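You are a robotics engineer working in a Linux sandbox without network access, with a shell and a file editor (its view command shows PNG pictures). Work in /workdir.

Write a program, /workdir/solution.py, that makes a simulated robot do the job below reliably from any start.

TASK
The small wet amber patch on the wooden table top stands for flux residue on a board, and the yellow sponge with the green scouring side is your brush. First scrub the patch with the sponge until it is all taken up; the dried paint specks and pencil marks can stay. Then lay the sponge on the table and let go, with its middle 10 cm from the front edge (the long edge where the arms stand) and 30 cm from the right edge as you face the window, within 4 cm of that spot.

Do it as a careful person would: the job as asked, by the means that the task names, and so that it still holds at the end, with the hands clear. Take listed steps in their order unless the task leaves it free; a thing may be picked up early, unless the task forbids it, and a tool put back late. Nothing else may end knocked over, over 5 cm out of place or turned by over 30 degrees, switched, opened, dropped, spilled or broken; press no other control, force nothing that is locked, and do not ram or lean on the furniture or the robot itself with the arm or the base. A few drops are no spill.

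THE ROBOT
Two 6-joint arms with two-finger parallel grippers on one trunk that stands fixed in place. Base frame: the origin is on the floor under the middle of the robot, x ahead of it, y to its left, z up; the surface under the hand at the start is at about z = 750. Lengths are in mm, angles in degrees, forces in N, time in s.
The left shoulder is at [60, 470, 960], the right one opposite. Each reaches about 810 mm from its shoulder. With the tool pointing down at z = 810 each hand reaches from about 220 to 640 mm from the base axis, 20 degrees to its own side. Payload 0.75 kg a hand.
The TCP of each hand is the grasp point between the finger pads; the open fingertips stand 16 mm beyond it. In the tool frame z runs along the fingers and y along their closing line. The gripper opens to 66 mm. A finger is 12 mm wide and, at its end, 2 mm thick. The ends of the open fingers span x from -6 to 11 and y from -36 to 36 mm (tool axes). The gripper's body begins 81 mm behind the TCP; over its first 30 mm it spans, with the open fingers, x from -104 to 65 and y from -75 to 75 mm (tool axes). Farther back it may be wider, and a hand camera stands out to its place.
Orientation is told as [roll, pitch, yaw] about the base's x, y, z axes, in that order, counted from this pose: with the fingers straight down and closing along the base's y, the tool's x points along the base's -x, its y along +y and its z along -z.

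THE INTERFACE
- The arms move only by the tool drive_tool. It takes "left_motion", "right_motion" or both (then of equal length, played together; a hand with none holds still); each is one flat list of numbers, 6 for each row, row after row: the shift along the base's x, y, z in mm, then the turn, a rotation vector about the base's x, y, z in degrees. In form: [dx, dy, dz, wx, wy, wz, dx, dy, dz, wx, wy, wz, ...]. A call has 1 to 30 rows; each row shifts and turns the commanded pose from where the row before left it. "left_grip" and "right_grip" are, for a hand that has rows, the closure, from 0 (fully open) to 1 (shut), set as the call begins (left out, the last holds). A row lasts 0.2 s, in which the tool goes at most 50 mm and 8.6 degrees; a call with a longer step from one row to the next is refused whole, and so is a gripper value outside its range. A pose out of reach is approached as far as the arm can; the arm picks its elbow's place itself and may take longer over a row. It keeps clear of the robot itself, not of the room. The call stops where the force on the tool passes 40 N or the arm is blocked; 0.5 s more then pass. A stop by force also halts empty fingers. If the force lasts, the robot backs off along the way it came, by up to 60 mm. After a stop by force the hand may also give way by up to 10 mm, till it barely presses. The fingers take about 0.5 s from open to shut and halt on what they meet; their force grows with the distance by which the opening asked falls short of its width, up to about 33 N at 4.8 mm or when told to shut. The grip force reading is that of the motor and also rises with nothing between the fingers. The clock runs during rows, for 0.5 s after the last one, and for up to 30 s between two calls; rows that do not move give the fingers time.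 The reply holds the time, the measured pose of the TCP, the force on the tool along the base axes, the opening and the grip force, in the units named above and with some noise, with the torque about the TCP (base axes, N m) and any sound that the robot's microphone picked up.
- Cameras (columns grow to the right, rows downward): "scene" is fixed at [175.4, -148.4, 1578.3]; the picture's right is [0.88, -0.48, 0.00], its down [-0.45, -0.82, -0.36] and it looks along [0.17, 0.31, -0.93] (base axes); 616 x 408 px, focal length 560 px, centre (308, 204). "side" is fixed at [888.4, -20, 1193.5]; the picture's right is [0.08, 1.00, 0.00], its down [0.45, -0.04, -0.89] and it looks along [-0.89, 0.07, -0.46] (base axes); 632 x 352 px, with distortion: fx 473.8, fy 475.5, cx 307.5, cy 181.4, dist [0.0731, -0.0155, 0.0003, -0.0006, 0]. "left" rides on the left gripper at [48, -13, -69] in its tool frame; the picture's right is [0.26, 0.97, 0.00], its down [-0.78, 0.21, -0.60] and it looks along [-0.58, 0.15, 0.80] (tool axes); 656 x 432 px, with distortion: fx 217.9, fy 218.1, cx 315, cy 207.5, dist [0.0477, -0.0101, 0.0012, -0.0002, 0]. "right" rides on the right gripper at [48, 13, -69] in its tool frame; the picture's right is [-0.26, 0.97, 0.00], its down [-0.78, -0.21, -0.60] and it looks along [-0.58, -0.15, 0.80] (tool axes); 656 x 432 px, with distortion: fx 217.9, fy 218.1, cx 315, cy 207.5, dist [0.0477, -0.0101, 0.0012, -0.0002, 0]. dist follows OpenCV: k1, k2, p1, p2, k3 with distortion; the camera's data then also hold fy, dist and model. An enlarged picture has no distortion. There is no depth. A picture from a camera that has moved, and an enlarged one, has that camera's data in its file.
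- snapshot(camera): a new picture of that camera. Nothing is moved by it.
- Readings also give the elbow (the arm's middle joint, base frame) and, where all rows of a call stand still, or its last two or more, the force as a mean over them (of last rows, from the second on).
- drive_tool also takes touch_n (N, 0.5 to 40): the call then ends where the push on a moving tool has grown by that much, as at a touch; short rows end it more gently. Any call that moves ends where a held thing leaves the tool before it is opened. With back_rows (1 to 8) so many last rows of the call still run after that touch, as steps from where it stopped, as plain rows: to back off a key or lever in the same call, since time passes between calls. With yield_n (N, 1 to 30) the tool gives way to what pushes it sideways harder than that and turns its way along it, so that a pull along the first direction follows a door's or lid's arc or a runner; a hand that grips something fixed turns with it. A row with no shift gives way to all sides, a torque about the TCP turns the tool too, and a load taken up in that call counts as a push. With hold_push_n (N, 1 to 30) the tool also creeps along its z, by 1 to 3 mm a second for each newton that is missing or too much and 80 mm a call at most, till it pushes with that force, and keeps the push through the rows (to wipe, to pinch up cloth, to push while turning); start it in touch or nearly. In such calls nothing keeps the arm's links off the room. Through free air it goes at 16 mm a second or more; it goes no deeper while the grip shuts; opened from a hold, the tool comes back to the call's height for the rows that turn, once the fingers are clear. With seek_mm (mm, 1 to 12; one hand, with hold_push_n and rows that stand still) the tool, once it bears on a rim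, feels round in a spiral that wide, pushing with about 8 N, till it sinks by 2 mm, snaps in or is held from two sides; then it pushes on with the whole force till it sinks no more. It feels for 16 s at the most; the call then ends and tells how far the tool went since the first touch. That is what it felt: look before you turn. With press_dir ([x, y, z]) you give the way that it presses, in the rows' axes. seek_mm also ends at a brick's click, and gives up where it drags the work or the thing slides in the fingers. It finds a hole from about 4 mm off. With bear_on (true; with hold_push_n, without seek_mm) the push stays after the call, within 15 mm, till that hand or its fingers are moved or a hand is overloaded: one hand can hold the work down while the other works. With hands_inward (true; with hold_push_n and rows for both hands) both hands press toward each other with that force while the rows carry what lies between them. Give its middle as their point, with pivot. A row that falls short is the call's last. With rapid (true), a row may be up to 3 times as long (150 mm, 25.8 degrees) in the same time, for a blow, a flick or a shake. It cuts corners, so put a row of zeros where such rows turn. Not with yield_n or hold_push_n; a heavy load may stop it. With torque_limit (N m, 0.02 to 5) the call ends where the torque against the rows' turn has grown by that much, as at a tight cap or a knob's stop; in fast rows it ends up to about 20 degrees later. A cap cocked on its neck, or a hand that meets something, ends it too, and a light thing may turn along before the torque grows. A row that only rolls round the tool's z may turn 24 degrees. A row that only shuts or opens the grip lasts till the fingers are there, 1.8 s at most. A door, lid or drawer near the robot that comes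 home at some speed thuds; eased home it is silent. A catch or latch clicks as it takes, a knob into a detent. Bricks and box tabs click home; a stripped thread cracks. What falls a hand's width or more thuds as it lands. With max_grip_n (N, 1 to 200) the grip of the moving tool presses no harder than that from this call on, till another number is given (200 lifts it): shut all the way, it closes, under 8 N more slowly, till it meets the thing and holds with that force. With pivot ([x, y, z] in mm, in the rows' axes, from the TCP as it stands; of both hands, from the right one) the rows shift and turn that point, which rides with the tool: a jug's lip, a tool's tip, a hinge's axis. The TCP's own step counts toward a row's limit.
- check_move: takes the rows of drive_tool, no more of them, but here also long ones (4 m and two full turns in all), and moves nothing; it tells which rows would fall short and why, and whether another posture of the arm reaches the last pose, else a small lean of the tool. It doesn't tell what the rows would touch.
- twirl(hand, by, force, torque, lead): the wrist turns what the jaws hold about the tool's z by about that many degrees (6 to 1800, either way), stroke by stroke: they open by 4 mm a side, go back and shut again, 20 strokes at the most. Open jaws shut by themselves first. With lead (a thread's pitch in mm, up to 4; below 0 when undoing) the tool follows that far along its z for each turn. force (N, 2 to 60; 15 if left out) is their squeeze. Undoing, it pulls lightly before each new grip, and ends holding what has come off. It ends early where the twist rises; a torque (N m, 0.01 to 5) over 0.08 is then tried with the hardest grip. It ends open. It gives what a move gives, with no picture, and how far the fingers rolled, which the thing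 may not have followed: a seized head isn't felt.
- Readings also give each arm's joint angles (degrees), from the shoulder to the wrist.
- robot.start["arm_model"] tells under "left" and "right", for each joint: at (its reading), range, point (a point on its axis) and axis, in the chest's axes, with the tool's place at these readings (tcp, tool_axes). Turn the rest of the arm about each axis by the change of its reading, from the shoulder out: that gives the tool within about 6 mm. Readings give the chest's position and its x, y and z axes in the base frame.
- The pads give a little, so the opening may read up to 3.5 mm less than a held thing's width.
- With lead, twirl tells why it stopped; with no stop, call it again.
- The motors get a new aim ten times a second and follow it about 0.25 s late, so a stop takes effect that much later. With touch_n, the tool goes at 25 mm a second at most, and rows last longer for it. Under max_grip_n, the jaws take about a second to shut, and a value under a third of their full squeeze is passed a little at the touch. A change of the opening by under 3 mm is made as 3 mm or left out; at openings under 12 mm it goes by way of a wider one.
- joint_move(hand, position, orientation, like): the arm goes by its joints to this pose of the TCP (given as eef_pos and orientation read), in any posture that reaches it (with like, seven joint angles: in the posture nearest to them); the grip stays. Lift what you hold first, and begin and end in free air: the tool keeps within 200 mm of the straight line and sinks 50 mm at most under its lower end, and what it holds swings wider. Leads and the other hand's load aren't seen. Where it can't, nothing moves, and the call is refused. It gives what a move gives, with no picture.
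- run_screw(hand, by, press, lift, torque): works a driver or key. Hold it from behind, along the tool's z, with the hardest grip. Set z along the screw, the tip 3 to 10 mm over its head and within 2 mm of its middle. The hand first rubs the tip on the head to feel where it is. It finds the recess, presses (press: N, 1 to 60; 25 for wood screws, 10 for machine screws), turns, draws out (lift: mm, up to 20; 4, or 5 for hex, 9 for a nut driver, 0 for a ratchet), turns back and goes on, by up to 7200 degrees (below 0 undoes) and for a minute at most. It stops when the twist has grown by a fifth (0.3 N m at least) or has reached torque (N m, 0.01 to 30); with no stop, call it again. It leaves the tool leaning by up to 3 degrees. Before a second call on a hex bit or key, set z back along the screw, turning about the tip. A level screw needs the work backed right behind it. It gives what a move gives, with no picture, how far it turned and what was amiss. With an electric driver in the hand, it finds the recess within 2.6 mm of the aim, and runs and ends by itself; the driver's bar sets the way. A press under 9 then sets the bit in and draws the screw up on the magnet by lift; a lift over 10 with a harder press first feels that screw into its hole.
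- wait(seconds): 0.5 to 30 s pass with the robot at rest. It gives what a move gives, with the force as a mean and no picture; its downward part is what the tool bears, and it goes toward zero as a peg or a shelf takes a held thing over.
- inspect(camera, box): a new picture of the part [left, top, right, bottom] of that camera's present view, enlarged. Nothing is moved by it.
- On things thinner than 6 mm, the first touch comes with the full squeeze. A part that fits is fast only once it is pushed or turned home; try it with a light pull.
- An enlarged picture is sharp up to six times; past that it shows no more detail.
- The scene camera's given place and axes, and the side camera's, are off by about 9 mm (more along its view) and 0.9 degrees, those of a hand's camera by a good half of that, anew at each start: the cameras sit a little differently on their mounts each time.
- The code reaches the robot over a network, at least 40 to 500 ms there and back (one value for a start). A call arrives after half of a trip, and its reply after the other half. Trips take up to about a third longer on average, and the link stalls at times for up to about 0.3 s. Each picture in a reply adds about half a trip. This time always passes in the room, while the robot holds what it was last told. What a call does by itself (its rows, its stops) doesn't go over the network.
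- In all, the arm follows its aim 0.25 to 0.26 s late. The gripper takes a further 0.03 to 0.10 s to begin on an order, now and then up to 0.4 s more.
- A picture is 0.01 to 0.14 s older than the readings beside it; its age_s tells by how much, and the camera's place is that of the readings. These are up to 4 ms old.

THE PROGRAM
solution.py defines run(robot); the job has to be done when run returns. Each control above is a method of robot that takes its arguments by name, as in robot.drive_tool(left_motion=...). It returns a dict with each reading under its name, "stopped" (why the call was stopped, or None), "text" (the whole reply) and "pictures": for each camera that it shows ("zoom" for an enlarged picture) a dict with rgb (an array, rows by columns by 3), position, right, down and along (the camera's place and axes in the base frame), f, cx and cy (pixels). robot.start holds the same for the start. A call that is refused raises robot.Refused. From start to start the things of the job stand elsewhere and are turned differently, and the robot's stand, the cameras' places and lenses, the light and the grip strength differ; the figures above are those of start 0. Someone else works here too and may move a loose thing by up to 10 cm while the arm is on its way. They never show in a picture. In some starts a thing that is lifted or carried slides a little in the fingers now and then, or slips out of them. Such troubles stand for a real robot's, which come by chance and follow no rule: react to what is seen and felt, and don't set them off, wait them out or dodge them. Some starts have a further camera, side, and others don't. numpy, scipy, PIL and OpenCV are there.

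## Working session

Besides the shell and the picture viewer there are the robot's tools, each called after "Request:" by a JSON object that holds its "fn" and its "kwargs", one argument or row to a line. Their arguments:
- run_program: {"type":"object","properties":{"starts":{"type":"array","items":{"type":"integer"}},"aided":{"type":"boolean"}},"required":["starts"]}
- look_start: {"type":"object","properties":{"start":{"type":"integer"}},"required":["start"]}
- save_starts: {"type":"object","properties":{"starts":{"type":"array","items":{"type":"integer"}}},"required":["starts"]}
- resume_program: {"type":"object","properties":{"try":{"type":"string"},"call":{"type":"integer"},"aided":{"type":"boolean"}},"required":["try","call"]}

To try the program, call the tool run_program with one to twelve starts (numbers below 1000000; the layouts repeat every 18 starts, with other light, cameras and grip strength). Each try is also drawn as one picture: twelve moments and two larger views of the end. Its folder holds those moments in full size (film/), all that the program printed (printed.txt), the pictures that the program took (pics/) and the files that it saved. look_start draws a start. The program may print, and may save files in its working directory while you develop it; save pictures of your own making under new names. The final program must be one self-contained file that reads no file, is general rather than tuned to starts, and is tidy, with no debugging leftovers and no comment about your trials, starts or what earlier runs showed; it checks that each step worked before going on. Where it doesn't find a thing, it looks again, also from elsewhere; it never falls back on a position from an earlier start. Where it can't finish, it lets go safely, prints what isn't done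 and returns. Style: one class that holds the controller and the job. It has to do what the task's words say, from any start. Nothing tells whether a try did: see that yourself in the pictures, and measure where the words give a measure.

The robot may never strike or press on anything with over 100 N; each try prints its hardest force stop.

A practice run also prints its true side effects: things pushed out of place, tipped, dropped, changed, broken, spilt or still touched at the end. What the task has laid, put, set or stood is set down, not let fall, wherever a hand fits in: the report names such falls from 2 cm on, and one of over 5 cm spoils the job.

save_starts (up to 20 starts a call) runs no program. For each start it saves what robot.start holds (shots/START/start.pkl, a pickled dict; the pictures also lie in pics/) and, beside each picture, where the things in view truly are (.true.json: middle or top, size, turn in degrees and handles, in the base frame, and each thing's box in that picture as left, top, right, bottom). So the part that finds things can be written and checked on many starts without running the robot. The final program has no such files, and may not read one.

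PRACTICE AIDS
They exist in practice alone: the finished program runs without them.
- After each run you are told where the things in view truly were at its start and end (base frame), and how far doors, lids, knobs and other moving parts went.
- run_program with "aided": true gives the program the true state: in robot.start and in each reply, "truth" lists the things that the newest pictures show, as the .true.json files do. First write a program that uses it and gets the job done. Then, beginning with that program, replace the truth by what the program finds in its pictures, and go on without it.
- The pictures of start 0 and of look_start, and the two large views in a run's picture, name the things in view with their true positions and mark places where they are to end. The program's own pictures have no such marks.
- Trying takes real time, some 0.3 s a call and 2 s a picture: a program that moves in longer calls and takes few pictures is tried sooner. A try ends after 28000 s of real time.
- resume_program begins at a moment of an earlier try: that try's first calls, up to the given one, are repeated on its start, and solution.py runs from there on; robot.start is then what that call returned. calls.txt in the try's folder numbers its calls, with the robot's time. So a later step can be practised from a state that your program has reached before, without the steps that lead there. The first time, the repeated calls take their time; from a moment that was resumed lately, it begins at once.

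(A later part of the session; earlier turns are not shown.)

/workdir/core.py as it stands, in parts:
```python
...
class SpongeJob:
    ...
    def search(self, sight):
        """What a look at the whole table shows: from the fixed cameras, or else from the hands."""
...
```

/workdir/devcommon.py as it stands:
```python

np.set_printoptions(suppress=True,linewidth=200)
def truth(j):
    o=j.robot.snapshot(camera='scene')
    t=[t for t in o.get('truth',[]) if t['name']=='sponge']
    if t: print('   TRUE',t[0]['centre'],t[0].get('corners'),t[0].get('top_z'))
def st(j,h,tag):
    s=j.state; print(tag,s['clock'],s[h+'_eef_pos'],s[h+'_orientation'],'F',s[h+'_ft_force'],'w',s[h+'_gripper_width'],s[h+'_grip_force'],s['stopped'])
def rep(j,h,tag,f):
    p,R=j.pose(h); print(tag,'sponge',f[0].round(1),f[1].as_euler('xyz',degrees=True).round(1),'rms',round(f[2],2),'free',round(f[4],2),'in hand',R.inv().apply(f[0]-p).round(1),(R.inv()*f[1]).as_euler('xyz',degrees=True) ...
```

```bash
            return (self.project(local, [solid[0] - error for solid in solids]) - tips).ravel()

        def off_rims(error):
            return np.concatenate([self.off_silhouette(local, solid - error, rim) for solid, rim in zip(solids, rims)])

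        fit = least_squares(off_rims, least_squares(off_tips, np.zeros(3)).x, loss="soft_l1")
        print('  fingertips',hand,fit.x.round(1),np.sqrt(np.mean(fit.fun ** 2)).round(2)) #DEV
        if np.sqrt(np.mean(fit.fun ** 2)) < 0.9 and np.abs(fit.x).max() < 22:
            self.mount_error[hand] = fit.x

    # ---------------------------------------------------------------- seeing the sponge

    @staticmethod
    def scouring_pad():
        """Points round the green pad, from the sponge's middle."""
        radius, points = 7.6, []
        for quarter, corner in enumerate([(1, 1), (-1, 1), (-1, -1), (1, -1)]):
            centre = corner * (np.array([LENGTH, WIDTH]) / 2 - radius)
            for angle in np.radians(90 * quarter + np.linspace(0, 90, 6)):
                x, y = centre + radius * np.array([np.cos(angle), np.sin(angle)])
                points += [[x, y, HEIGHT / 2 - 1], [x, y, HEIGHT / 2 - 6]]
        return np.array(points)

    def sight_sponge(self, view):
        """The pad's rough middle and yaw and the sight lines to its free rim, or None."""
        red, green, blue = cv2.split(cv2.GaussianBlur(view["rgb"].astype(np.float32), (0, 0), 0.8))
        mask = ((green > 1.2 * red + 4) & (green > 1.05 * blue + 2)).astype(np.uint8)
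        _, labels, stats, _ = cv2.connectedComponentsWithStats(cv2.morphologyEx(mask, cv2.MORPH_OPEN, self.square(3)))
        for label in 1 + np.argsort(-stats[1:, cv2.CC_STAT_AREA])[:4]:
            seed = labels == label
            level = 0.2 * np.median((green - red)[seed])
            paler = cv2.connectedComponents((seed | (green - red > level) & (green > blue + 2)).astype(np.uint8))[1]
            near = cv2.dilate((paler == paler[seed][0]).astype(np.uint8), self.square(5)) > 0
            rim = self.outline(np.where(near, green - red - level, -level))
            if len(rim) < 100:
                continue
            top = self.on_level(view, rim, TABLE_Z + HEIGHT)[:, :2].astype(np.float32)
            middle, size, angle = cv2.minAreaRect(top)
            if not (0.3 < cv2.contourArea(top) / (LENGTH * WIDTH) < 2.4 and max(size) < 190 and 130 < middle[0] < 680):
                continue
            rows, columns = red.shape
            u, v = np.round(rim).astype(int).clip(0, [columns - 1, rows - 1]).T
            beside = cv2.dilate(red, self.square(7))[v, u]
            free = (u > 2) & (u < columns - 3) & (v > 2) & (v < rows - 3) & (beside > 0.45 * np.percentile(beside, 75))
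            if free.mean() > 0.4:
                rim = rim[free]
                return (np.r_[middle, TABLE_Z + HEIGHT / 2], angle + 90 * (size[0] < size[1]),
                        self.slopes(view, rim[::max(1, len(rim) // 200)]))
        return None

    def measure_sponge(self, hand, view=None, z=None):
        """The sponge's middle and attitude in this hand's readings, or None; given z, it is taken to lie flat."""
        view = view or self.look(hand)
        sighting = self.sight_sponge(view)
        if sighting is None:
            print('  ',hand,self.state['clock'],'no sighting') #DEV
            return None
        middle, yaw, slopes = sighting
        free = np.ones(6)
        if z is not None:
            middle[2], free[2:5] = z, 0.0
        now, pad = self.yaw_of(self.pose(hand)[1]), self.scouring_pad()
        start = self.level(hand, middle, now + (yaw - now + 90) % 180 - 90)

        def placed(x):
            return middle + (x * free)[:3], Rot.from_rotvec((x * free)[3:], degrees=True) * start

        def misfit(x):
            place, attitude = placed(x)
            return np.r_[self.off_silhouette(view, attitude.apply(pad) + place, slopes), x[2] / 15, x[3:5] / 5]

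        fit = least_squares(misfit, np.zeros(6), loss="soft_l1")
        p,R=self.pose(hand); f=placed(fit.x); print('  ',hand,self.state['clock'],'sponge',f[0].round(1),f[1].as_euler('xyz',degrees=True).round(1),'rms',np.sqrt(np.mean(fit.fun ** 2)).round(2),'in hand',R.inv().apply(f[0]-p).round(1),(R.inv()*f[1]).as_euler('xyz',degrees=True).round(1)) #DEV
        if np.sqrt(np.mean(fit.fun ** 2)) > (1.2 if z is None else 3.0):
            return None
        return placed(fit.x)

    def lies_flat(self, hand, seen):
        return seen[1].apply([0, 0, 1]) @ self.level(hand, seen[0]).apply([0, 0, 1]) > np.cos(np.radians(6.0))

    def learn_tilt(self, hand, seen):
        place, attitude = seen
        tilt = (attitude * self.turned(-self.yaw_of(attitude))).as_rotvec()
        if np.linalg.norm(tilt) < np.radians(10.0):
            self.tilt[hand] = self.turned(-self.bearing(hand, place)).apply(tilt)

    def find_sponge(self):
        if self.sponge is None:
            sighting, _ = self.search(self.sight_sponge)
            if sighting is None:
                raise Stuck("the sponge is nowhere to be seen")
            self.sponge = sighting[0]

    # ---------------------------------------------------------------- seeing the patch

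    def sight_patch(self, view, low=WORKSPACE[0], high=WORKSPACE[1]):
        """The corners of the box round the amber area that lies on open wood, or None."""
        cell = 1.5
        red, green, blue, cells = self.plan(view, low, high, cell, 1.5)
        colour = np.log(np.dstack([green / blue, red / green, red]))
        wood = (red > 1.16 * blue) & (red > green) & (red > 50)
        if not wood.any():
            return None
        wood &= np.all(np.abs(colour - np.median(colour[wood], axis=0)) < [0.14, 0.14, 0.7], axis=2)
        weight = cv2.GaussianBlur(wood.astype(np.float32), (0, 0), 12.0)[..., None]
        around = cv2.GaussianBlur(colour * wood[..., None], (0, 0), 12.0) / (weight + 1e-6)
        yellower, redder, lighter = cv2.split(colour - around)
        amber = ((yellower > 0.13) & (yellower < 0.6) & (redder > -0.02) & (redder < 0.06 + 0.6 * yellower)
                 & (lighter < 0.03) & (lighter > -0.55))
        mask = cv2.morphologyEx(amber.astype(np.uint8), cv2.MORPH_OPEN, self.square(3))
        _, labels, stats, _ = cv2.connectedComponentsWithStats(cv2.morphologyEx(mask, cv2.MORPH_CLOSE, self.square(7)))
        for label in 1 + np.argsort(-stats[1:, cv2.CC_STAT_AREA]):
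            area, span = stats[label, cv2.CC_STAT_AREA] * cell ** 2, stats[label, 2:4].max() * cell
            if 300 < area < 3500 and span < 90:
                blob = (labels == label).astype(np.uint8)
                ring = cv2.dilate(blob, self.square(19)) > cv2.dilate(blob, self.square(7))
                if (wood & ~amber)[ring].mean() > 0.78:
                    print('  patch',cells[blob>0].mean(0).round(),np.ptp(cells[blob>0],axis=0),area) #DEV
                    return np.array([cells[blob > 0].min(0), cells[blob > 0].max(0)])
        return None

    def find_patch(self):
        """Find the patch from afar, then fix it in the readings of the hand that will scrub it."""
        corners, camera = self.search(self.sight_patch)
        if corners is None:
            raise Stuck("the patch is nowhere to be seen")
        if camera == "scene":
            self.patch_in_scene = corners
        self.patch = corners.mean(0)
        hand, best = self.nearest_hand(self.patch), 0.0
        for aside, z in (((0, 0), 920.0), ((0, 0), 850.0), ((25, 0), 850.0), ((0, 40), 880.0), ((-30, -30), 900.0)):
            self.hover(hand, self.patch + aside, z)
            close = self.sight_patch(self.look(hand), self.patch - 120, self.patch + 120)
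            if close is None:
                continue
            share = min(np.prod(close[1] - close[0]) / np.prod(corners[1] - corners[0]), 1.0)
            if share > best - 0.15:
                self.patch, best = close.mean(0), share
                if share > 0.75 and z < 900:
                    break

    def residue(self, view, corners):
        """The cells within the corners that are still amber or wet; None if the view of them is not free."""
        cell, margin = 0.75, 24.0
        red, green, blue, cells = self.plan(view, corners[0] - margin, corners[1] + margin, cell, 1.0)
        inside = np.all((cells > corners[0] - 8) & (cells < corners[1] + 8), axis=2)
        if np.mean((red > 1.1 * blue) & (red > 0.95 * green) & (red > 0.6 * np.percentile(red, 90))) < 0.95:
            return None
        yellower, redder, lighter = (field - median_filter(field, size=(3, 51))     # along the wood's grain
                                     for field in np.log([green / blue, red / green, green]))
        noise = 1.5 * np.median(np.abs(yellower))
        amber = (yellower > max(0.035, 5 * noise)) & (redder > -0.005)
        paint = cv2.dilate((np.abs(redder) > max(0.018, 4 * noise)).astype(np.uint8), self.square(5)) > 0
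        film = ((lighter < -0.035) & ~paint) | (lighter > 0.07)
        film = cv2.morphologyEx(film.astype(np.uint8), cv2.MORPH_OPEN, self.square(3)) > 0
        print('  residue noise %.4f amber %d film %d maxyellow %.3f'%(noise,(amber&inside).sum(),(film&inside).sum(),yellower[inside].max())) #DEV
        if (amber & inside).sum() * cell ** 2 < 3.0 and (film & inside).sum() * cell ** 2 < 20.0:
            return np.zeros((0, 2))
        return cells[(amber | film) & inside]

    def look_for_residue(self, hand):
        """Where, from the patch's middle, something is left (no rows if nothing is); None if it can't be seen."""
        if self.patch_in_scene is not None:
            middle = self.patch_in_scene.mean(0)
            for aside in ((-30.0, 190.0), (-40.0, 300.0)):
                if not self.carry(hand, self.patch + np.array(aside) * [1, SIDE[hand]]):
                    return None
                scene = self.robot.start["pictures"]["scene"]
                size = np.array(scene["rgb"].shape[1::-1])
                at = self.project(self.look("scene"), np.r_[middle, TABLE_Z])[0]
                corner = np.clip(at - size / 8, 0, size - size // 4).astype(int)
                left = self.residue(self.look("scene", [*corner.tolist(), *(corner + size // 4).tolist()]), self.patch_in_scene)
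                if left is not None:
                    return left - middle
        for aside in ((25.0, -125.0), (-130.0, 0.0)):
            if not self.carry(hand, self.patch + np.array(aside) * [1, SIDE[hand]]):
                return None
            left = self.residue(self.look(hand), self.patch + [[-22.0], [22.0]])
            if left is not None:
                return left - self.patch
        return None

    # ---------------------------------------------------------------- seeing the table's edges

    def edge_distance(self, view, seen, axis):
        """How far the table goes on from the sponge's middle, down the x or y axis; None if no edge shows.

        Sponge and edge are in one picture, so the errors of the arm's readings all but drop out.
        """
        place, attitude = seen
        righting = self.turned(self.yaw_of(attitude)) * attitude.inv()
        view = dict(view, axes=righting.apply(view["axes"]),
                    position=righting.apply(view["position"] - place) + [0, 0, TABLE_Z + HEIGHT / 2])
        low, high = np.full(2, -180.0), np.full(2, 180.0)
        low[axis], high[axis] = -FROM_EDGES[axis] - 220.0, 60.0
        red, green, blue, cells = (np.moveaxis(field, axis, 0) for field in self.plan(view, low, high, 1.0, 1.2))
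        cells = np.roll(cells, axis, axis=2)
        warmth = np.log(red / blue)
        lit = (red > 70) & (red > green) & (cells[..., 0] > -0.5 * FROM_EDGES[axis])
        if lit.sum() < 2000:
            return None
        wood = (warmth > np.percentile(warmth[lit], 60) - 0.17) & (red > 22)
        wood = cv2.morphologyEx(wood.astype(np.uint8), cv2.MORPH_OPEN, self.square(7))
        labels = cv2.connectedComponents(wood)[1]
        table = np.isin(labels, labels[lit & (wood > 0)])
        last = table.argmax(0)
        columns = np.flatnonzero(last > 0)
        rim = cells[last[columns], columns]
        self.dbg=(np.dstack([blue,green,red]),table) #DEV
        support, distance = 60, None
        for slope in np.radians(np.arange(-7.0, 7.1, 0.5)):
            distances = -rim @ [np.cos(slope), np.sin(slope)]
            close = np.abs(distances[:, None] - distances) < 2.0
            if close.size and close.sum(1).max() > support:
                support, distance = close.sum(1).max(), distances[close[close.sum(1).argmax()]].mean()
                sl=np.degrees(slope) #DEV
        print('  edge',axis,support,distance and round(distance,1),distance and round(sl,1)) #DEV
        return distance

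    def survey(self):
        """How far the lying sponge is from the front and the right edge, or None if it is not where it lay."""
        hand = "right"
        self.find_sponge()
        for z in (HOVER_Z, HOVER_Z - 40):
            self.hover(hand, self.sponge, z)
            seen = self.measure_sponge(hand)
            self.sponge = seen and seen[0]
            if seen is None or self.beyond_reach(hand, self.sponge) > 30.0:
                return None
            self.learn_tilt(hand, seen)
        x, y, z = self.sponge
        # The camera looks back toward the robot; for the front edge from so low that it sees under the base plate.
        stands = ([(max(390.0, x + 70), y - 40, 832.0), (max(420.0, x + 90), y - 70, 848.0), (x + 60, y - 30, 900.0)],
                  [(x + 10, y - 160, 950.0), (x - 10, y - 200, 1000.0), (x + 40, y - 120, 1000.0)])
        distances = [None, None]
        for axis in (1, 0):
            for stand in np.array(stands[axis]):
                self.hover(hand, stand, max(stand[2], HOVER_Z), 175.0)
                self.move(hand, stand, self.level(hand, stand, 175.0))
                view = self.look(hand)
                seen = self.measure_sponge(hand, view, z)
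                distances[axis] = seen and self.edge_distance(view, seen, axis)
                if distances[axis] is not None:
                    break
            else:
                return None
        print('SURVEY',self.sponge.round(1),np.round(distances,1)) #DEV
        return np.array(distances)

    # ---------------------------------------------------------------- taking the sponge

    def fetch(self, target):
        """Get the sponge into a hand that reaches the target, passing it over the table if need be."""
        for _ in range(12):
            if self.holds():
                if self.beyond_reach(self.holder, target) < max(0.0, self.beyond_reach(self.nearest_hand(target), target) + 1):
                    return self.holder
                self.lay(BETWEEN_HANDS)
                continue
            self.find_sponge()
            hand = self.nearest_hand(target)
            self.pick(hand if self.beyond_reach(hand, self.sponge) < 0 else self.nearest_hand(self.sponge))
        raise Stuck("the sponge could not be taken")

    def pick(self, hand):
        print('PICK',hand,self.sponge.round()) #DEV
        self.hover(hand, self.sponge)
        seen = self.measure_sponge(hand)
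        if seen is None:
            self.hover(hand, self.sponge - [30.0, 0.0, 0.0], PARK_Z - 30)
            sighting = self.sight_sponge(self.look(hand))
            self.sponge = sighting and sighting[0]
            return
        self.learn_tilt(hand, seen)
        place = self.sponge = seen[0]
        yaw = (self.yaw_of(seen[1]) + 90 + 10 * SIDE[hand]) % 180 - 90 - 10 * SIDE[hand]
        if self.beyond_reach(hand, place) > 8.0:
            if self.nearest_hand(place) == hand:
                self.slide(hand, place)
        elif not self.is_clear(hand, place - [20.0, 0.0, -8.0], self.turned(yaw)):
            self.slide(hand, place)
        elif self.straddle(hand, place, self.level(hand, place, yaw)) or not self.withdraw(hand):
            self.grip(hand)
            if self.holds():
                self.carry(hand, self.pose(hand)[0], self.yaw_of(self.pose(hand)[1]))

    def slide(self, hand, place):
        """Draw a sponge that lies too near the robot or too far from it into the open, by its top."""
        print('SLIDE',hand,place.round()) #DEV
        away = self.from_shoulder(hand, place) / np.linalg.norm(self.from_shoulder(hand, place))
        pitch = np.arcsin(np.clip((self.beyond_reach(hand, place) + 10.0) / 170.0, 0.0, 0.6))
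        way = -away if pitch > 0 else np.array([1.0, 0.0])
        attitude = (Rot.from_rotvec(pitch * np.r_[away[1], -away[0], 0.0])
                    * self.level(hand, place, self.bearing(hand, place) if pitch > 0 else 0.0))
        on_top = place + [0.0, 0.0, HEIGHT / 2] - attitude.apply(FINGERTIP * [1, 0, 1])
        self.drive(hand, np.zeros((3, 6)), grip=0.6)
        if (self.move(hand, on_top + [0, 0, 40], attitude, within=3.0)
                and self.move(hand, on_top - [0, 0, 7], attitude, within=2.0, pace=8.0)):
            st(self,hand,'on top'); self.look(hand) #DEV
            self.shift(hand, np.r_[60.0 * way, 0.0], pace=8.0)
            st(self,hand,'drawn'); self.look(hand) #DEV
            self.sponge = place + np.r_[50.0 * way, 0.0]
        self.rise(hand)
        self.drive(hand, np.zeros((3, 6)), grip=0.0)

    def straddle(self, hand, place, attitude):
        """Get the open fingers down past the sponge's long sides.

        They clear it by less than the arm can be steered, so the hand leans, nudges
        the sponge with its lower finger and rights itself round that fingertip.
        """
        side = -1 if attitude.apply([0, 1, 0])[:2] @ self.from_shoulder(hand, place) > 0 else 1

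        def put_fingertip(gap, depth, lean, within, tries, pace):
            leaning = attitude * Rot.from_euler("x", -side * lean, degrees=True)
            tip = place + attitude.apply([0.0, side * (WIDTH / 2 + gap), HEIGHT / 2 - depth])
            return self.move(hand, tip - leaning.apply(FINGERTIP * [1, side, 1]), leaning, within, tries, pace)

        for depth, lean in ((-60.0, 0.0), (-14.0, LEAN)):
            for _ in range(3):
                seen = put_fingertip(9.0, depth, lean, 4.0, 3, 15.0) and self.measure_sponge(hand)
                if not seen:
                    return False
                moved = np.linalg.norm(seen[0] - place)
                place, attitude = seen
                self.sponge = place
                if moved > 25.0 or not self.lies_flat(hand, seen):
                    return False
                if moved < 8.0:
                    break
            else:
                return False
        self.learn_tilt(hand, seen)
        if not (hand in self.mount_error and put_fingertip(9.0, 11.0, LEAN, 1.5, 4, 8.0)
                and put_fingertip(-2.0, 11.0, LEAN, 2.0, 3, 5.0) and put_fingertip(-5.0, 11.0, 0.0, 3.0, 1, 1.5)):
            return False
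        here, now = self.pose(hand)
        up = attitude.apply([0.0, 0.0, 1.0])
        seen = (self.move(hand, here + up * (HEIGHT - GRIP_DEPTH - (here - place) @ up), now, 1.5, 2, 4.0)
                and self.measure_sponge(hand))
        if not seen:
            return False
        self.sponge = seen[0]
        here, now = self.pose(hand)
        off = now.inv().apply(seen[0] - here) + [0.0, 0.0, HEIGHT - GRIP_DEPTH]
        return bool(np.all(np.abs(off) < [14.0, 4.0, 5.0]) and self.lies_flat(hand, seen))

    def grip(self, hand):
        self.drive(hand, np.zeros((6, 6)), grip=1.0, max_grip_n=GRIP_N)
        self.drive(hand, np.zeros((10, 6)))
        self.holder = hand
        self.grip_z = self.pose(hand)[0][2]
        self.grip_width = self.state[hand + "_gripper_width"]
        st(self,hand,'gripped') #DEV

    def holds(self):
        """Whether the sponge sits well between the fingers; if it does not, they let go low down and rise."""
        hand = self.holder
        if hand and not max(20.0, 0.65 * self.grip_width) < self.state[hand + "_gripper_width"] < 62.0:
            print("The sponge has slipped; taking it up anew.")
            st(self,hand,'slipped') #DEV
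            here, attitude = self.pose(hand)
            if self.state[hand + "_gripper_width"] > 5.0:
                self.move(hand, np.r_[here[:2], self.grip_z + 8.0], attitude, within=2.0, pace=8.0)
            self.drive(hand, np.zeros((6, 6)), grip=0.0)
            self.holder, self.sponge = None, np.r_[here[:2], TABLE_Z + HEIGHT / 2]
            if not self.withdraw(hand):
                self.grip(hand)
        return self.holder is not None

    # ---------------------------------------------------------------- using it and laying it down

    def carry(self, hand, spot, yaw=0.0):
        there = self.move(hand, np.r_[spot[:2], self.grip_z + CARRY_LIFT], self.level(hand, spot, yaw), 4.0, pace=20.0)
        st(self,hand,'carried') #DEV
        return self.holds() and there

    def touch_down(self, hand, spot, yaw, push):
        if not self.carry(hand, spot, yaw):
            return False
        self.move(hand, np.r_[spot[:2], self.grip_z + 6.0], self.level(hand, spot, yaw), 3.0, pace=10.0)
        down = self.holds() and self.drive(hand, np.zeros((10, 6)), hold_push_n=push)
        st(self,hand,'down') #DEV
        return self.holds() and down

    def scrub(self, hand, spot):
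        """Rub to and fro over the spot in three lanes; true if all were run."""
        if not self.touch_down(hand, spot, 0.0, SCRUB_N):
            return False
        stroke = [[0, way * STROKE / 3, 0, 0, 0, 0] for way in [1] * 3 + [-1] * 6 + [1] * 3]
        for lane in (0.0, -15.0, 15.0, 0.0):
            across = np.clip(spot[0] + lane - self.pose(hand)[0][0], -35.0, 35.0)
            done = self.drive(hand, [[across, 0, 0, 0, 0, 0]] + stroke * 2, hold_push_n=SCRUB_N)
            st(self,hand,'scrubbed') #DEV
            if not self.holds():
                return False
            if not done or self.pose(hand)[0][2] < self.grip_z - (HEIGHT - GRIP_DEPTH):
                print("The sponge has ridden up between the fingers; taking it up anew.")
                self.carry(hand, self.pose(hand)[0])
                self.lay(BETWEEN_HANDS)
                return False
        return self.carry(hand, self.pose(hand)[0])

    def lay(self, spot):
        """Set the sponge down and leave it, with the fingers closing across the arm's plane.

        The joints' slack moves a rising hand within that plane, so it can't brush the sponge then.
        """
        hand = self.holder
        if hand is None:
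            return False
        for ahead, askew in ((0, 0), (6, 0), (12, 0), (18, 0), (18, 15), (18, 30), (12, 45), (0, 70)):
            there = spot[:2] + [ahead, 0.0]
            yaw = self.bearing(hand, there) + askew * SIDE[hand]
            if self.is_clear(hand, np.r_[there, self.grip_z - 5.0], self.level(hand, there, yaw)):
                break
        print('LAY',hand,spot.round(),ahead,askew) #DEV
        if not self.touch_down(hand, there, yaw, SET_DOWN_N):
            return False
        rest, attitude = self.pose(hand)
        for _ in range(10):
            here, now = self.pose(hand)
            if here[2] > rest[2] + 1.0:
                break
            self.shift(hand, np.r_[rest[:2] - here[:2], 4.0], (attitude * now.inv()).as_rotvec(degrees=True))
        st(self,hand,'slack') #DEV
        self.drive(hand, np.zeros((6, 6)), grip=0.0)
        self.holder, self.sponge = None, np.r_[rest[:2], TABLE_Z + HEIGHT / 2]
        self.measure_sponge(hand) #DEV
        if not self.withdraw(hand):
            self.grip(hand)
        return self.holder is None

    def withdraw(self, hand):
        """Raise the open hand; if the sponge comes along, bring it back down and return false."""
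        low, attitude = self.pose(hand)
        if low[2] < TABLE_Z + HEIGHT + 22.0:
            self.move(hand, low + [0.0, 0.0, 34.0], attitude, within=6.0, tries=2, pace=7.0)
            seen = self.measure_sponge(hand)
            if seen:
                here, now = self.pose(hand)
                off = now.inv().apply(seen[0] - here)
                caught = off[2] > -26.0 or not self.lies_flat(hand, seen)
                if caught and np.all(np.abs(off[:2]) < [35.0, 14.0]):
                    print("The sponge clings to the fingers; setting it down again.")
                    self.move(hand, low, attitude, within=2.0, pace=7.0)
                    return False
                self.sponge = seen[0]
        self.rise(hand)
        return True

    # ---------------------------------------------------------------- the job

    def clean(self):
        self.find_patch()
        aside = np.zeros(2)
        for _ in range(8):
            hand = self.fetch(self.patch)
            if not self.scrub(hand, self.patch + aside):
                continue
            left = self.look_for_residue(hand)
            if left is not None:
                if len(left) == 0:
                    return
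                aside = np.clip(left.mean(0), -15.0, 15.0)
        raise Stuck("the patch could not be seen to be all gone")

    def put_away(self):
        target, miss = BETWEEN_HANDS, np.inf
        for attempt in range(8):
            if self.holds() and not self.lay(target):
                continue
            distances = self.survey()
            if distances is None:
                miss, target = np.inf, BETWEEN_HANDS
            else:
                miss, target = np.linalg.norm(distances - FROM_EDGES), self.sponge[:2] + FROM_EDGES - distances
            if miss < (15.0 if attempt == 0 else 24.0):
                print("The sponge lies %.0f mm from the front edge and %.0f mm from the right edge." % tuple(distances))
                return
            if attempt < 7:
                self.fetch(target)
        raise Stuck("the sponge could not be seen to lie on its spot")

    def finish(self):
        """Leave the sponge on the table and the hands clear of it."""
        for _ in range(3):
            if self.holds():
                self.lay(self.pose(self.holder)[0])
        if self.holder:
            self.drive(self.holder, np.zeros((6, 6)), grip=0.0)
            self.holder = None
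        for hand in SIDE:
            self.park(hand)

    def run(self):
        undone = []
        for step, name in ((self.clean, "scrubbing the patch away"), (self.put_away, "laying the sponge on its spot")):
            try:
                step()
            except (Stuck, self.robot.Refused) as trouble:
                undone.append("%s (%s)" % (name, trouble))
        self.finish()
        print("Not done: " + "; ".join(undone) if undone else "Done: the patch is gone and the sponge is on its spot.")


def run(robot):
    SpongeJob(robot).run()
E
cat > build.sh <<'E'
#!/bin/bash
# dev build: keeps the debug prints; "final" strips them
cd /workdir
if [ "$1" = final ]; then grep -v '#DEV$' core.py > solution.py; else cat core.py devcommon.py $1 > solution.py; fi
python3 -c "import solution"
E
chmod +x build.sh; ./build.sh; sed -i 's/^class R: start={}/class R: start={}/' tf.py
cat > tp5.py <<'E'
from tp import *
c8=np.array([367,146.])
for f,c in [(f'runs/005_start8/pics/{n}.png',c8+[-4,2]) for n in ('062_zoom','079_zoom','095_zoom')]+[(f'runs/006_start8/pics/{n}.png',c8) for n in ('063_zoom','088_zoom')]+[('runs/007_start7/pics/069_zoom.png',(317,146)),('runs/007_start16/pics/125_zoom.png',(317,146))]:
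    r=j.residue(loadview(f),np.array(c)+[[-21,-26],[21,26]]); print(None if r is None else len(r))
import io,contextlib
bad=[]
for s in list(range(18))+list(range(108,144)):
    d=mont.load(s); v=V(d['pictures']['scene']); c=np.array([417,146.])+OFF[s%18]
    with contextlib.redirect_stdout(io.StringIO()): p=j.sight_patch(v); sp=j.sight_sponge(v)
    if p is None or np.linalg.norm(p.mean(0)-c)>50: bad.append((s,'patch'))
    if sp is None: bad.append((s,'sponge'))
    else:
        t=[x for x in json.load(open(f'shots/{s}/pics/000_scene.true.json'))['things'] if x['name']=='sponge'] if s>108 else None
        if t and np.linalg.norm(sp[0]-t[0]['centre'])>45: bad.append((s,'sponge',(sp[0]-t[0]['centre']).round()))
print(bad)
E
python3 tp5.py
```

```text
  residue noise 0.0034 amber 97 film 71 maxyellow 0.110
168
  residue noise 0.0029 amber 65 film 87 maxyellow 0.116
152
  residue noise 0.0030 amber 0 film 110 maxyellow 0.024
110
  residue noise 0.0033 amber 0 film 0 maxyellow 0.013
0
  residue noise 0.0030 amber 0 film 0 maxyellow 0.013
0
  residue noise 0.0032 amber 0 film 0 maxyellow 0.016
0
  residue noise 0.0027 amber 0 film 0 maxyellow 0.010
0
[]
```

```bash
cd /workdir; sed -i 's/(cells > corners\[0\] - 8) \& (cells < corners\[1\] + 8)/(cells > corners[0] - 12) \& (cells < corners[1] + 12)/; s/cell, margin = 0.75, 24.0/cell, margin = 0.75, 28.0/' core.py; ./build.sh; cat > brief.py <<'E'
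import sys,re
for f in sys.argv[1:]:
    print('#####',f); L=open(f).read().split('\n'); out=[]
    for i,l in enumerate(L):
        if ' sponge [' in l and 'in hand' in l:
            h=[float(x) for x in re.search(r'in hand \[([^\]]*)\]',l).group(1).split()]
            a=[float(x) for x in l[l.rindex('[')+1:-1].split()]; rms=float(re.search(r'rms (\S+)',l)[1])
            if h[2]<-48 and rms<1: continue
            out.append('<%.0f %.1f %.0f|%.0f %.0f %.0f|%.1f>'%(*h,*a,rms)); continue
        m=re.match(r'(\w+) ([\d.]+) \[.*?, ([\d.]+)\] \[.*\] F .* w (\S+) \S+ (.*)',l)
        if m: out.append(f'{m[1][:5]} {float(m[3]):.0f}/{float(m[4]):.0f}'+('' if m[5]=='None' else ' !'+m[5][:80])); continue
        l=re.sub(r'\s+',' ',l.strip())
        out.append(('\n' if re.match('PICK|LAY|SURVEY|SLIDE|Not|Done|The|Trace',l) else '')+l[:150])
    print('; '.join(out))
E
```

```text
(no output)
```

Request:
{"fn": "run_program", "kwargs": {
  "starts": [0,7,10]
}}

```text
start 0: the program ran to its end; ended at 499 s after 357 calls; force stops 1, the hardest at 40 N; side effects: sponge is still touched; picture: runs/012_start0/film.png
truly, at the start (base frame, mm): sponge middle [383.0, -31.0, 766.0]; painting table top [650.0, 400.0, 750.0], turned -90.0 degrees; fine brush middle [602.0, 165.0, 759.0], turned 0.0 degrees; round brush middle [602.0, 187.0, 760.0], turned 0.0 degrees; thick brush middle [602.0, 143.0, 761.0], turned 0.0 degrees; brush rest middle [645.0, 165.0, 758.0], turned -90.0 degrees; jar cap middle [622.0, 406.0, 783.0], turned 147.0 degrees; paint jar middle [622.0, 406.0, 768.0], turned 147.0 degrees; shape worksheet middle [625.0, -100.0, 750.0], its own corners [[515.0, 45.0, 750.0], [525.0, -252.0, 750.0], [735.0, -245.0, 750.0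], [725.0, 52.0, 750.0]], 100% lying open; letter worksheet middle [637.0, 409.0, 750.0], its own corners [[532.0, 557.0, 750.0], [532.0, 260.0, 750.0], [742.0, 260.0, 750.0], [742.0, 557.0, 750.0]], 100% lying open; paint jar middle [621.0, 485.0, 768.0], turned -90.0 degrees
truly, at the end (base frame, mm): sponge middle [304.0, 408.0, 987.0]; painting table top [650.0, 400.0, 750.0], turned -90.0 degrees; jar cap middle [569.0, 424.0, 783.0], turned -55.0 degrees; paint jar middle [569.0, 424.0, 768.0], turned -55.0 degrees; paint jar middle [587.0, 484.0, 768.0], turned -90.0 degrees; jar cap middle [622.0, 406.0, 783.0], turned 147.0 degrees; paint jar middle [622.0, 406.0, 768.0], turned 147.0 degrees; paint jar middle [621.0, 485.0, 768.0], turned -90.0 degrees; letter worksheet middle [637.0, 409.0, 750.0], its own corners [[532.0, 557.0, 750.0], [532.0, 260.0, 750.0], [742.0, 260.0, 750.0], [742.0, 557.0, 750.0]], 100% lying open; paint jar middle [654.0, 485.0, 768.0], turned -90.0 degrees; jar cap middle [613.0, 594.0, 756.0], turned 30.0 degrees
 -20.2 768.2] [ -1.3  -1.1 -57.7] rms 0.16 in hand [ -1.5   0.  -92.7] [1.8 0.2 0.2]
   left 305.7 sponge [311.7 -18.3 768.2] [ -1.1  -1.  -57.3] rms 0.2 in hand [  0.5   2.9 -52.5] [15.1 -0.3  0.5]
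   left 320.1 sponge [307.3 -22.4 767.9] [ -1.4  -1.7 -61.9] rms 0.25 in hand [ -2.    1.1 -16.6] [-0.5  0.5 -3.7]
   left 324.5 sponge [307.  -23.5 767.9] [ -1.1  -1.4 -61.4] rms 0.14 in hand [ -3.9   0.4 -51.8] [-0.4  0.4 -3.1]
PICK left [307. -24. 768.]
   left 329.0 sponge [307.1 -27.3 768. ] [ -1.   -2.7 -61.8] rms 0.19 in hand [  -3.9   -6.1 -133.4] [ -3.1  -2.9 -61.8]
   left 333.4 sponge [307.3 -25.2 768.3] [ -1.4  -1.1 -61.6] rms 0.17 in hand [ -0.5  -7.3 -90.7] [-0.1  1.2  0.6]
   left 336.8 sponge [308.7 -23.3 768. ] [ -1.3  -1.1 -61.1] rms 0.17 in hand [ -0.9   1.9 -54.6] [15.1 -0.2  0.3]
   left 347.9 sponge [303.6 -25.8 771. ] [  8.2  -0.9 -61. ] rms 0.65 in hand [  0.    1.2 -12.4] [ 9.7 -0.   0.5]
   left 352.0 sponge [301.3 -21.  767.8] [ -1.2  -1.6 -62.4] rms 0.18 in hand [ -5.8   2.3 -46.3] [ 0.1 -1.  -1.2]
PICK left [301. -21. 768.]
   left 356.5 sponge [301.  -25.  767.2] [ -0.8  -2.6 -62.7] rms 0.19 in hand [  -5.1   -4.1 -134.3] [ -2.5  -2.7 -62.5]
   left 361.0 sponge [301.2 -22.8 768.5] [ -1.3  -1.1 -62.4] rms 0.16 in hand [ -1.2  -8.1 -90.8] [-0.2  1.2  0.6]
   left 364.1 sponge [302.9 -21.2 768.2] [ -1.4  -1.1 -62. ] rms 0.18 in hand [  1.8   2.8 -53.6] [14.9 -0.5  0.2]
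   left 377.5 sponge [296.7 -23.8 770.9] [  8.2  -1.5 -61.6] rms 0.58 in hand [ -1.2   1.  -11.6] [ 9.7 -0.2  0.5]
   left 381.4 no sighting
PICK left [297. -24. 771.]
   left 385.9 no sighting
   right 420.5 no sighting
PICK left [288. 565. 766.]
   left 426.8 no sighting
PICK left [283. 568. 766.]
   left 433.1 no sighting
PICK left [282. 571. 766.]
   left 439.3 sponge [647.9 467.6 779.2] [-21.6   2.4 -52.8] rms 1.75 in hand [ 359.4 -102.3 -138. ] [-22.8   4.1 -53. ]
PICK left [285. 565. 766.]
   left 445.6 no sighting
PICK left [286. 568. 766.]
   left 451.8 no sighting
PICK left [283. 569. 766.]
   left 458.0 no sighting
PICK left [283. 565. 766.]
   left 464.2 no sighting
PICK left [283. 566. 766.]
   left 470.4 no sighting
PICK left [281. 568. 766.]
   left 476.6 no sighting
PICK left [279. 566. 766.]
   left 483.0 no sighting
PICK left [280. 570. 766.]
   left 489.2 no sighting
PICK left [286. 566. 766.]
   left 495.4 no sighting
Not done: scrubbing the patch away (the sponge is nowhere to be seen); laying the sponge on its spot (the sponge could not be taken)

start 7: the program ran to its end; ended at 264 s after 220 calls; force stops 0; side effects: none; picture: runs/012_start7/film.png
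truly, at the start (base frame, mm): sponge middle [230.0, 21.0, 766.0]; painting table top [550.0, 400.0, 750.0], turned -90.0 degrees; jar cap middle [469.0, 424.0, 783.0], turned -55.0 degrees; jar cap middle [522.0, 406.0, 783.0], turned 148.0 degrees; paint jar middle [469.0, 424.0, 768.0], turned -55.0 degrees; paint jar middle [522.0, 406.0, 768.0], turned 148.0 degrees; shape worksheet middle [525.0, -100.0, 750.0], its own corners [[415.0, 45.0, 750.0], [425.0, -252.0, 750.0], [635.0, -245.0, 750.0], [625.0, 52.0, 750.0]], 100% lying open; paint jar middle [487.0, 484.0, 768.0], turned -90.0 degrees; letter worksheet middle [537.0, 409.0, 750.0], its own corners [[432.0, 557.0, 750.0], [432.0, 260.0, 750.0], [642.0, 260.0, 750.0], [642.0, 557.0, 750.0]], 100% lying open; paint jar middle [520.0, 485.0, 768.0], turned -90.0 degrees; paint jar middle [553.0, 486.0, 768.0], turned -90.0 degrees; thick brush middle [501.0, 143.0, 761.0], turned 0.0 degrees; round brush middle [501.0, 187.0, 760.0], turned 0.0 degrees; fine brush middle [501.0, 165.0, 759.0], turned 0.0 degrees; paint jar middle [589.0, 487.0, 768.0], turned -90.0 degrees; brush rest middle [545.0, 165.0, 758.0], turned -90.0 degrees
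truly, at the end (base frame, mm): 
316. 142.] [37.5 48. ] 1300.5
  fingertips left [ 2.5 -0.1 -1.5] 0.2
  patch [315. 140.] [36.  46.5] 1230.75
  patch [315. 143.] [34.5 46.5] 1172.25
PICK left [226.  13. 766.]
   left 14.8 sponge [225.5  10.9 763.1] [ 0.7  1.  81.8] rms 0.19 in hand [  -5.3   -7.3 -138.2] [ 1.9  1.5 81.9]
SLIDE left [226.  11. 763.]
on top 23.7 [227.1, 10.4, 787.2] [-1.1, 0.7, 0.1] F [3.7, -5.6, 9.7] w 25.9 0.0 None
drawn 26.4 [286.4, 11.8, 787.5] [-1.0, 0.7, 0.4] F [-5.6, 12.6, 7.3] w 25.9 0.1 None
PICK left [276.  11. 763.]
   left 32.0 sponge [216.7  17.3 763.4] [ -1.4   1.  -90. ] rms 0.19 in hand [ -59.     9.4 -135.6] [ -0.6   1.9 -90. ]
SLIDE left [217.  17. 763.]
on top 42.3 [217.5, 15.1, 790.2] [0.7, 1.3, -0.1] F [-4.4, 7.1, 7.7] w 25.9 0.0 None
drawn 45.0 [278.3, 18.0, 789.6] [0.8, 1.4, 0.1] F [-7.3, 12.6, 7.0] w 25.9 0.0 None
PICK left [267.  17. 763.]
   left 51.0 sponge [211.2  27.9 763.2] [ 0.4 -0.1 86.1] rms 0.2 in hand [ -56.1    8.3 -137.6] [-0.9  0.7 85.8]
SLIDE left [211.  28. 763.]
on top 61.5 [211.9, 27.3, 789.2] [-0.3, 0.3, 0.0] F [-0.5, 4.8, 11.5] w 25.9 0.1 None
drawn 64.1 [270.1, 27.8, 788.3] [0.2, 0.2, 0.3] F [-5.4, 11.3, 6.4] w 25.9 0.1 None
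PICK left [261.  28. 763.]
   left 69.6 no sighting
PICK left [263.  52. 766.]
   left 77.4 no sighting
PICK left [263.  53. 766.]
   left 86.2 no sighting
PICK left [263.  53. 766.]
   left 93.9 no sighting
PICK left [263.  52. 766.]
   left 102.7 no sighting
PICK left [263.  53. 766.]
   left 112.7 no sighting
PICK left [263.  52. 766.]
   left 121.5 no sighting
PICK left [263.  53. 766.]
   left 130.3 no sighting
PICK left [263.  53. 766.]
   left 139.1 no sighting
  fingertips right [-1.4  0.1  1.7] 0.2
   right 149.5 no sighting
PICK right [263.  53. 766.]
   right 156.7 no sighting
PICK right [263.  52. 766.]
   right 166.5 no sighting
PICK right [263.  52. 766.]
   right 175.2 no sighting
PICK right [263.  53. 766.]
   right 185.4 no sighting
PICK right [263.  53. 766.]
   right 195.2 no sighting
PICK right [263.  53. 766.]
   right 204.1 no sighting
PICK right [263.  53. 766.]
   right 212.7 no sighting
PICK right [263.  53. 766.]
   right 222.6 no sighting
PICK right [263.  53. 766.]
   right 232.7 no sighting
PICK right [263.  52. 766.]
   right 241.3 no sighting
PICK right [263.  52. 766.]
   right 250.0 no sighting
PICK right [263.  53. 766.]
   right 258.6 no sighting
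Not done: scrubbing the patch away (the sponge could not be taken); laying the sponge on its spot (the sponge could not be taken)

start 10: the program ran to its end; ended at 806 s after 505 calls; force stops 2, the hardest at 40 N; side effects: none; picture: runs/012_start10/film.png
truly, at the start (base frame, mm): sponge middle [410.0, -230.0, 766.0]; painting table top [650.0, 300.0, 750.0], turned -90.0 degrees; shape worksheet middle [625.0, -200.0, 750.0], its own corners [[515.0, -55.0, 750.0], [525.0, -352.0, 750.0], [735.0, -345.0, 750.0], [725.0, -48.0, 750.0]], 100% lying open; fine brush middle [601.0, 65.0, 759.0], turned 0.0 degrees; round brush middle [601.0, 87.0, 760.0], turned 0.0 degrees; thick brush middle [601.0, 43.0, 761.0], turned 0.0 degrees
truly, at the end (base frame, mm): sponge middle [341.0, -123.0, 766.0]; letter worksheet middle [637.0, 309.0, 750.0], its own corners [[532.0, 457.0, 750.0], [532.0, 160.0, 750.0], [742.0, 160.0, 750.0], [742.0, 457.0, 750.0]], 100% lying open
 1.  -56.4] [0.3 0.9 2.4]
   right 709.5 sponge [320.  -12.3 765. ] [  0.    0.5 -61.5] rms 0.17 in hand [  -0.9   19.5 -131.2] [ -0.6   1.  -61.5]
   right 711.0 sponge [319.6 -12.6 765.3] [  0.4   0.6 -61.5] rms 0.2 in hand [ -0.1   2.2 -94.3] [  0.6   0.5 -61.5]
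   right 718.4 sponge [324.8  -9.6 765.3] [ -0.4  -0.6 118.8] rms 0.38 in hand [  18.1 -161.3 -186.2] [ -0.1  -0.3 -56.2]
  edge 1 79 405.2 0.5
   right 722.0 sponge [322.1 -11.  765.3] [ -0.4  -0.6 118.3] rms 0.66 in hand [ 73.3 -32.1 -71. ] [  0.4   0.3 -56.7]
  edge 0 197 77.6 -1.0
SURVEY [319.6 -12.6 765.3] [ 77.6 405.2]
PICK right [320. -13. 765.]
   right 732.2 sponge [319.5 -12.5 764.9] [  0.3   0.7 -61.5] rms 0.21 in hand [   3.     3.  -118.9] [  1.6   0.8 -61.2]
   right 735.2 sponge [319.2 -11.4 765.4] [  0.7   1.1 -61.4] rms 0.22 in hand [ -5.8   8.4 -96.9] [-0.1  3.1 -0.4]
   right 737.0 sponge [318.7 -11.7 765.5] [  0.6   1.  -61.3] rms 0.22 in hand [ -1.2   0.2 -52.4] [-14.9   0.1   0.6]
   right 748.6 sponge [324.4 -10.  765. ] [  0.7   0.5 -62.8] rms 0.3 in hand [ -0.1  -0.5 -13. ] [ 0.5  0.1 -1.3]
gripped 754.8 [325.9, -8.5, 777.6] [0.6, 1.0, -61.6] F [3.0, 6.5, 4.8] w 43.9 5.7 None
carried 757.7 [325.1, -10.3, 789.8] [-0.2, 0.5, -61.7] F [0.1, -1.8, -8.5] w 42.5 5.8 None
LAY right [ 342. -118.] 0 0
carried 763.4 [343.8, -119.1, 796.0] [0.8, -1.2, 51.5] F [12.9, 14.6, -5.1] w 42.5 5.2 None
down 770.0 [340.5, -118.9, 778.3] [0.4, -0.8, 51.1] F [-3.6, -5.5, 7.0] w 42.8 6.0 None
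slack 776.0 [339.6, -120.1, 779.9] [0.3, -0.3, 50.9] F [3.6, 3.4, -8.7] w 42.5 5.8 None
   right 778.0 sponge [ 340.3 -119.8  765. ] [-0.4 -0.5 50.7] rms 0.29 in hand [  0.4  -0.5 -15.2] [-0.7 -0.1 -0.1]
   right 780.2 sponge [ 340.5 -119.8  765.4] [-0.3 -0.2 50.8] rms 0.23 in hand [  2.9  -1.  -44.4] [-0.7 -0.4 -0.1]
   right 784.5 sponge [ 340.4 -119.   765.3] [ 0.1 -0.2 50.8] rms 0.19 in hand [  -5.4    2.4 -135.4] [ 1.9 -0.2 50.5]
   right 787.3 sponge [ 340.2 -119.1  765.2] [ 0.1 -0.1 50.8] rms 0.19 in hand [  0.2  -0.4 -94.1] [ 0.1  0.2 51.1]
   right 793.7 sponge [ 345.9 -116.9  765.2] [  -0.1    0.1 -128.8] rms 0.35 in hand [  15.6 -164.9 -173. ] [ 0.3  2.  56.3]
  edge 1 118 296.9 0.5
   right 797.3 sponge [ 343.2 -117.4  765.2] [  -0.1    0.1 -128.7] rms 0.66 in hand [ 70.7 -31.9 -71.6] [ 0.1 -0.6 56.4]
  edge 0 240 97.2 -0.5
SURVEY [ 340.2 -119.1  765.2] [ 97.2 296.9]
The sponge lies 97 mm from the front edge and 297 mm from the right edge.
Done: the patch is gone and the sponge is on its spot.
```

```bash
cd /workdir; python3 brief.py runs/010_*/printed.txt
```

```text
##### runs/010_*/printed.txtTraceback (most recent call last):
  File "/workdir/brief.py", line 3, in <module>
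    print('#####',f); L=open(f).read().split('\n'); out=[]
                        ~~~~^^^
FileNotFoundError: [Errno 2] No such file or directory: 'runs/010_*/printed.txt'
```

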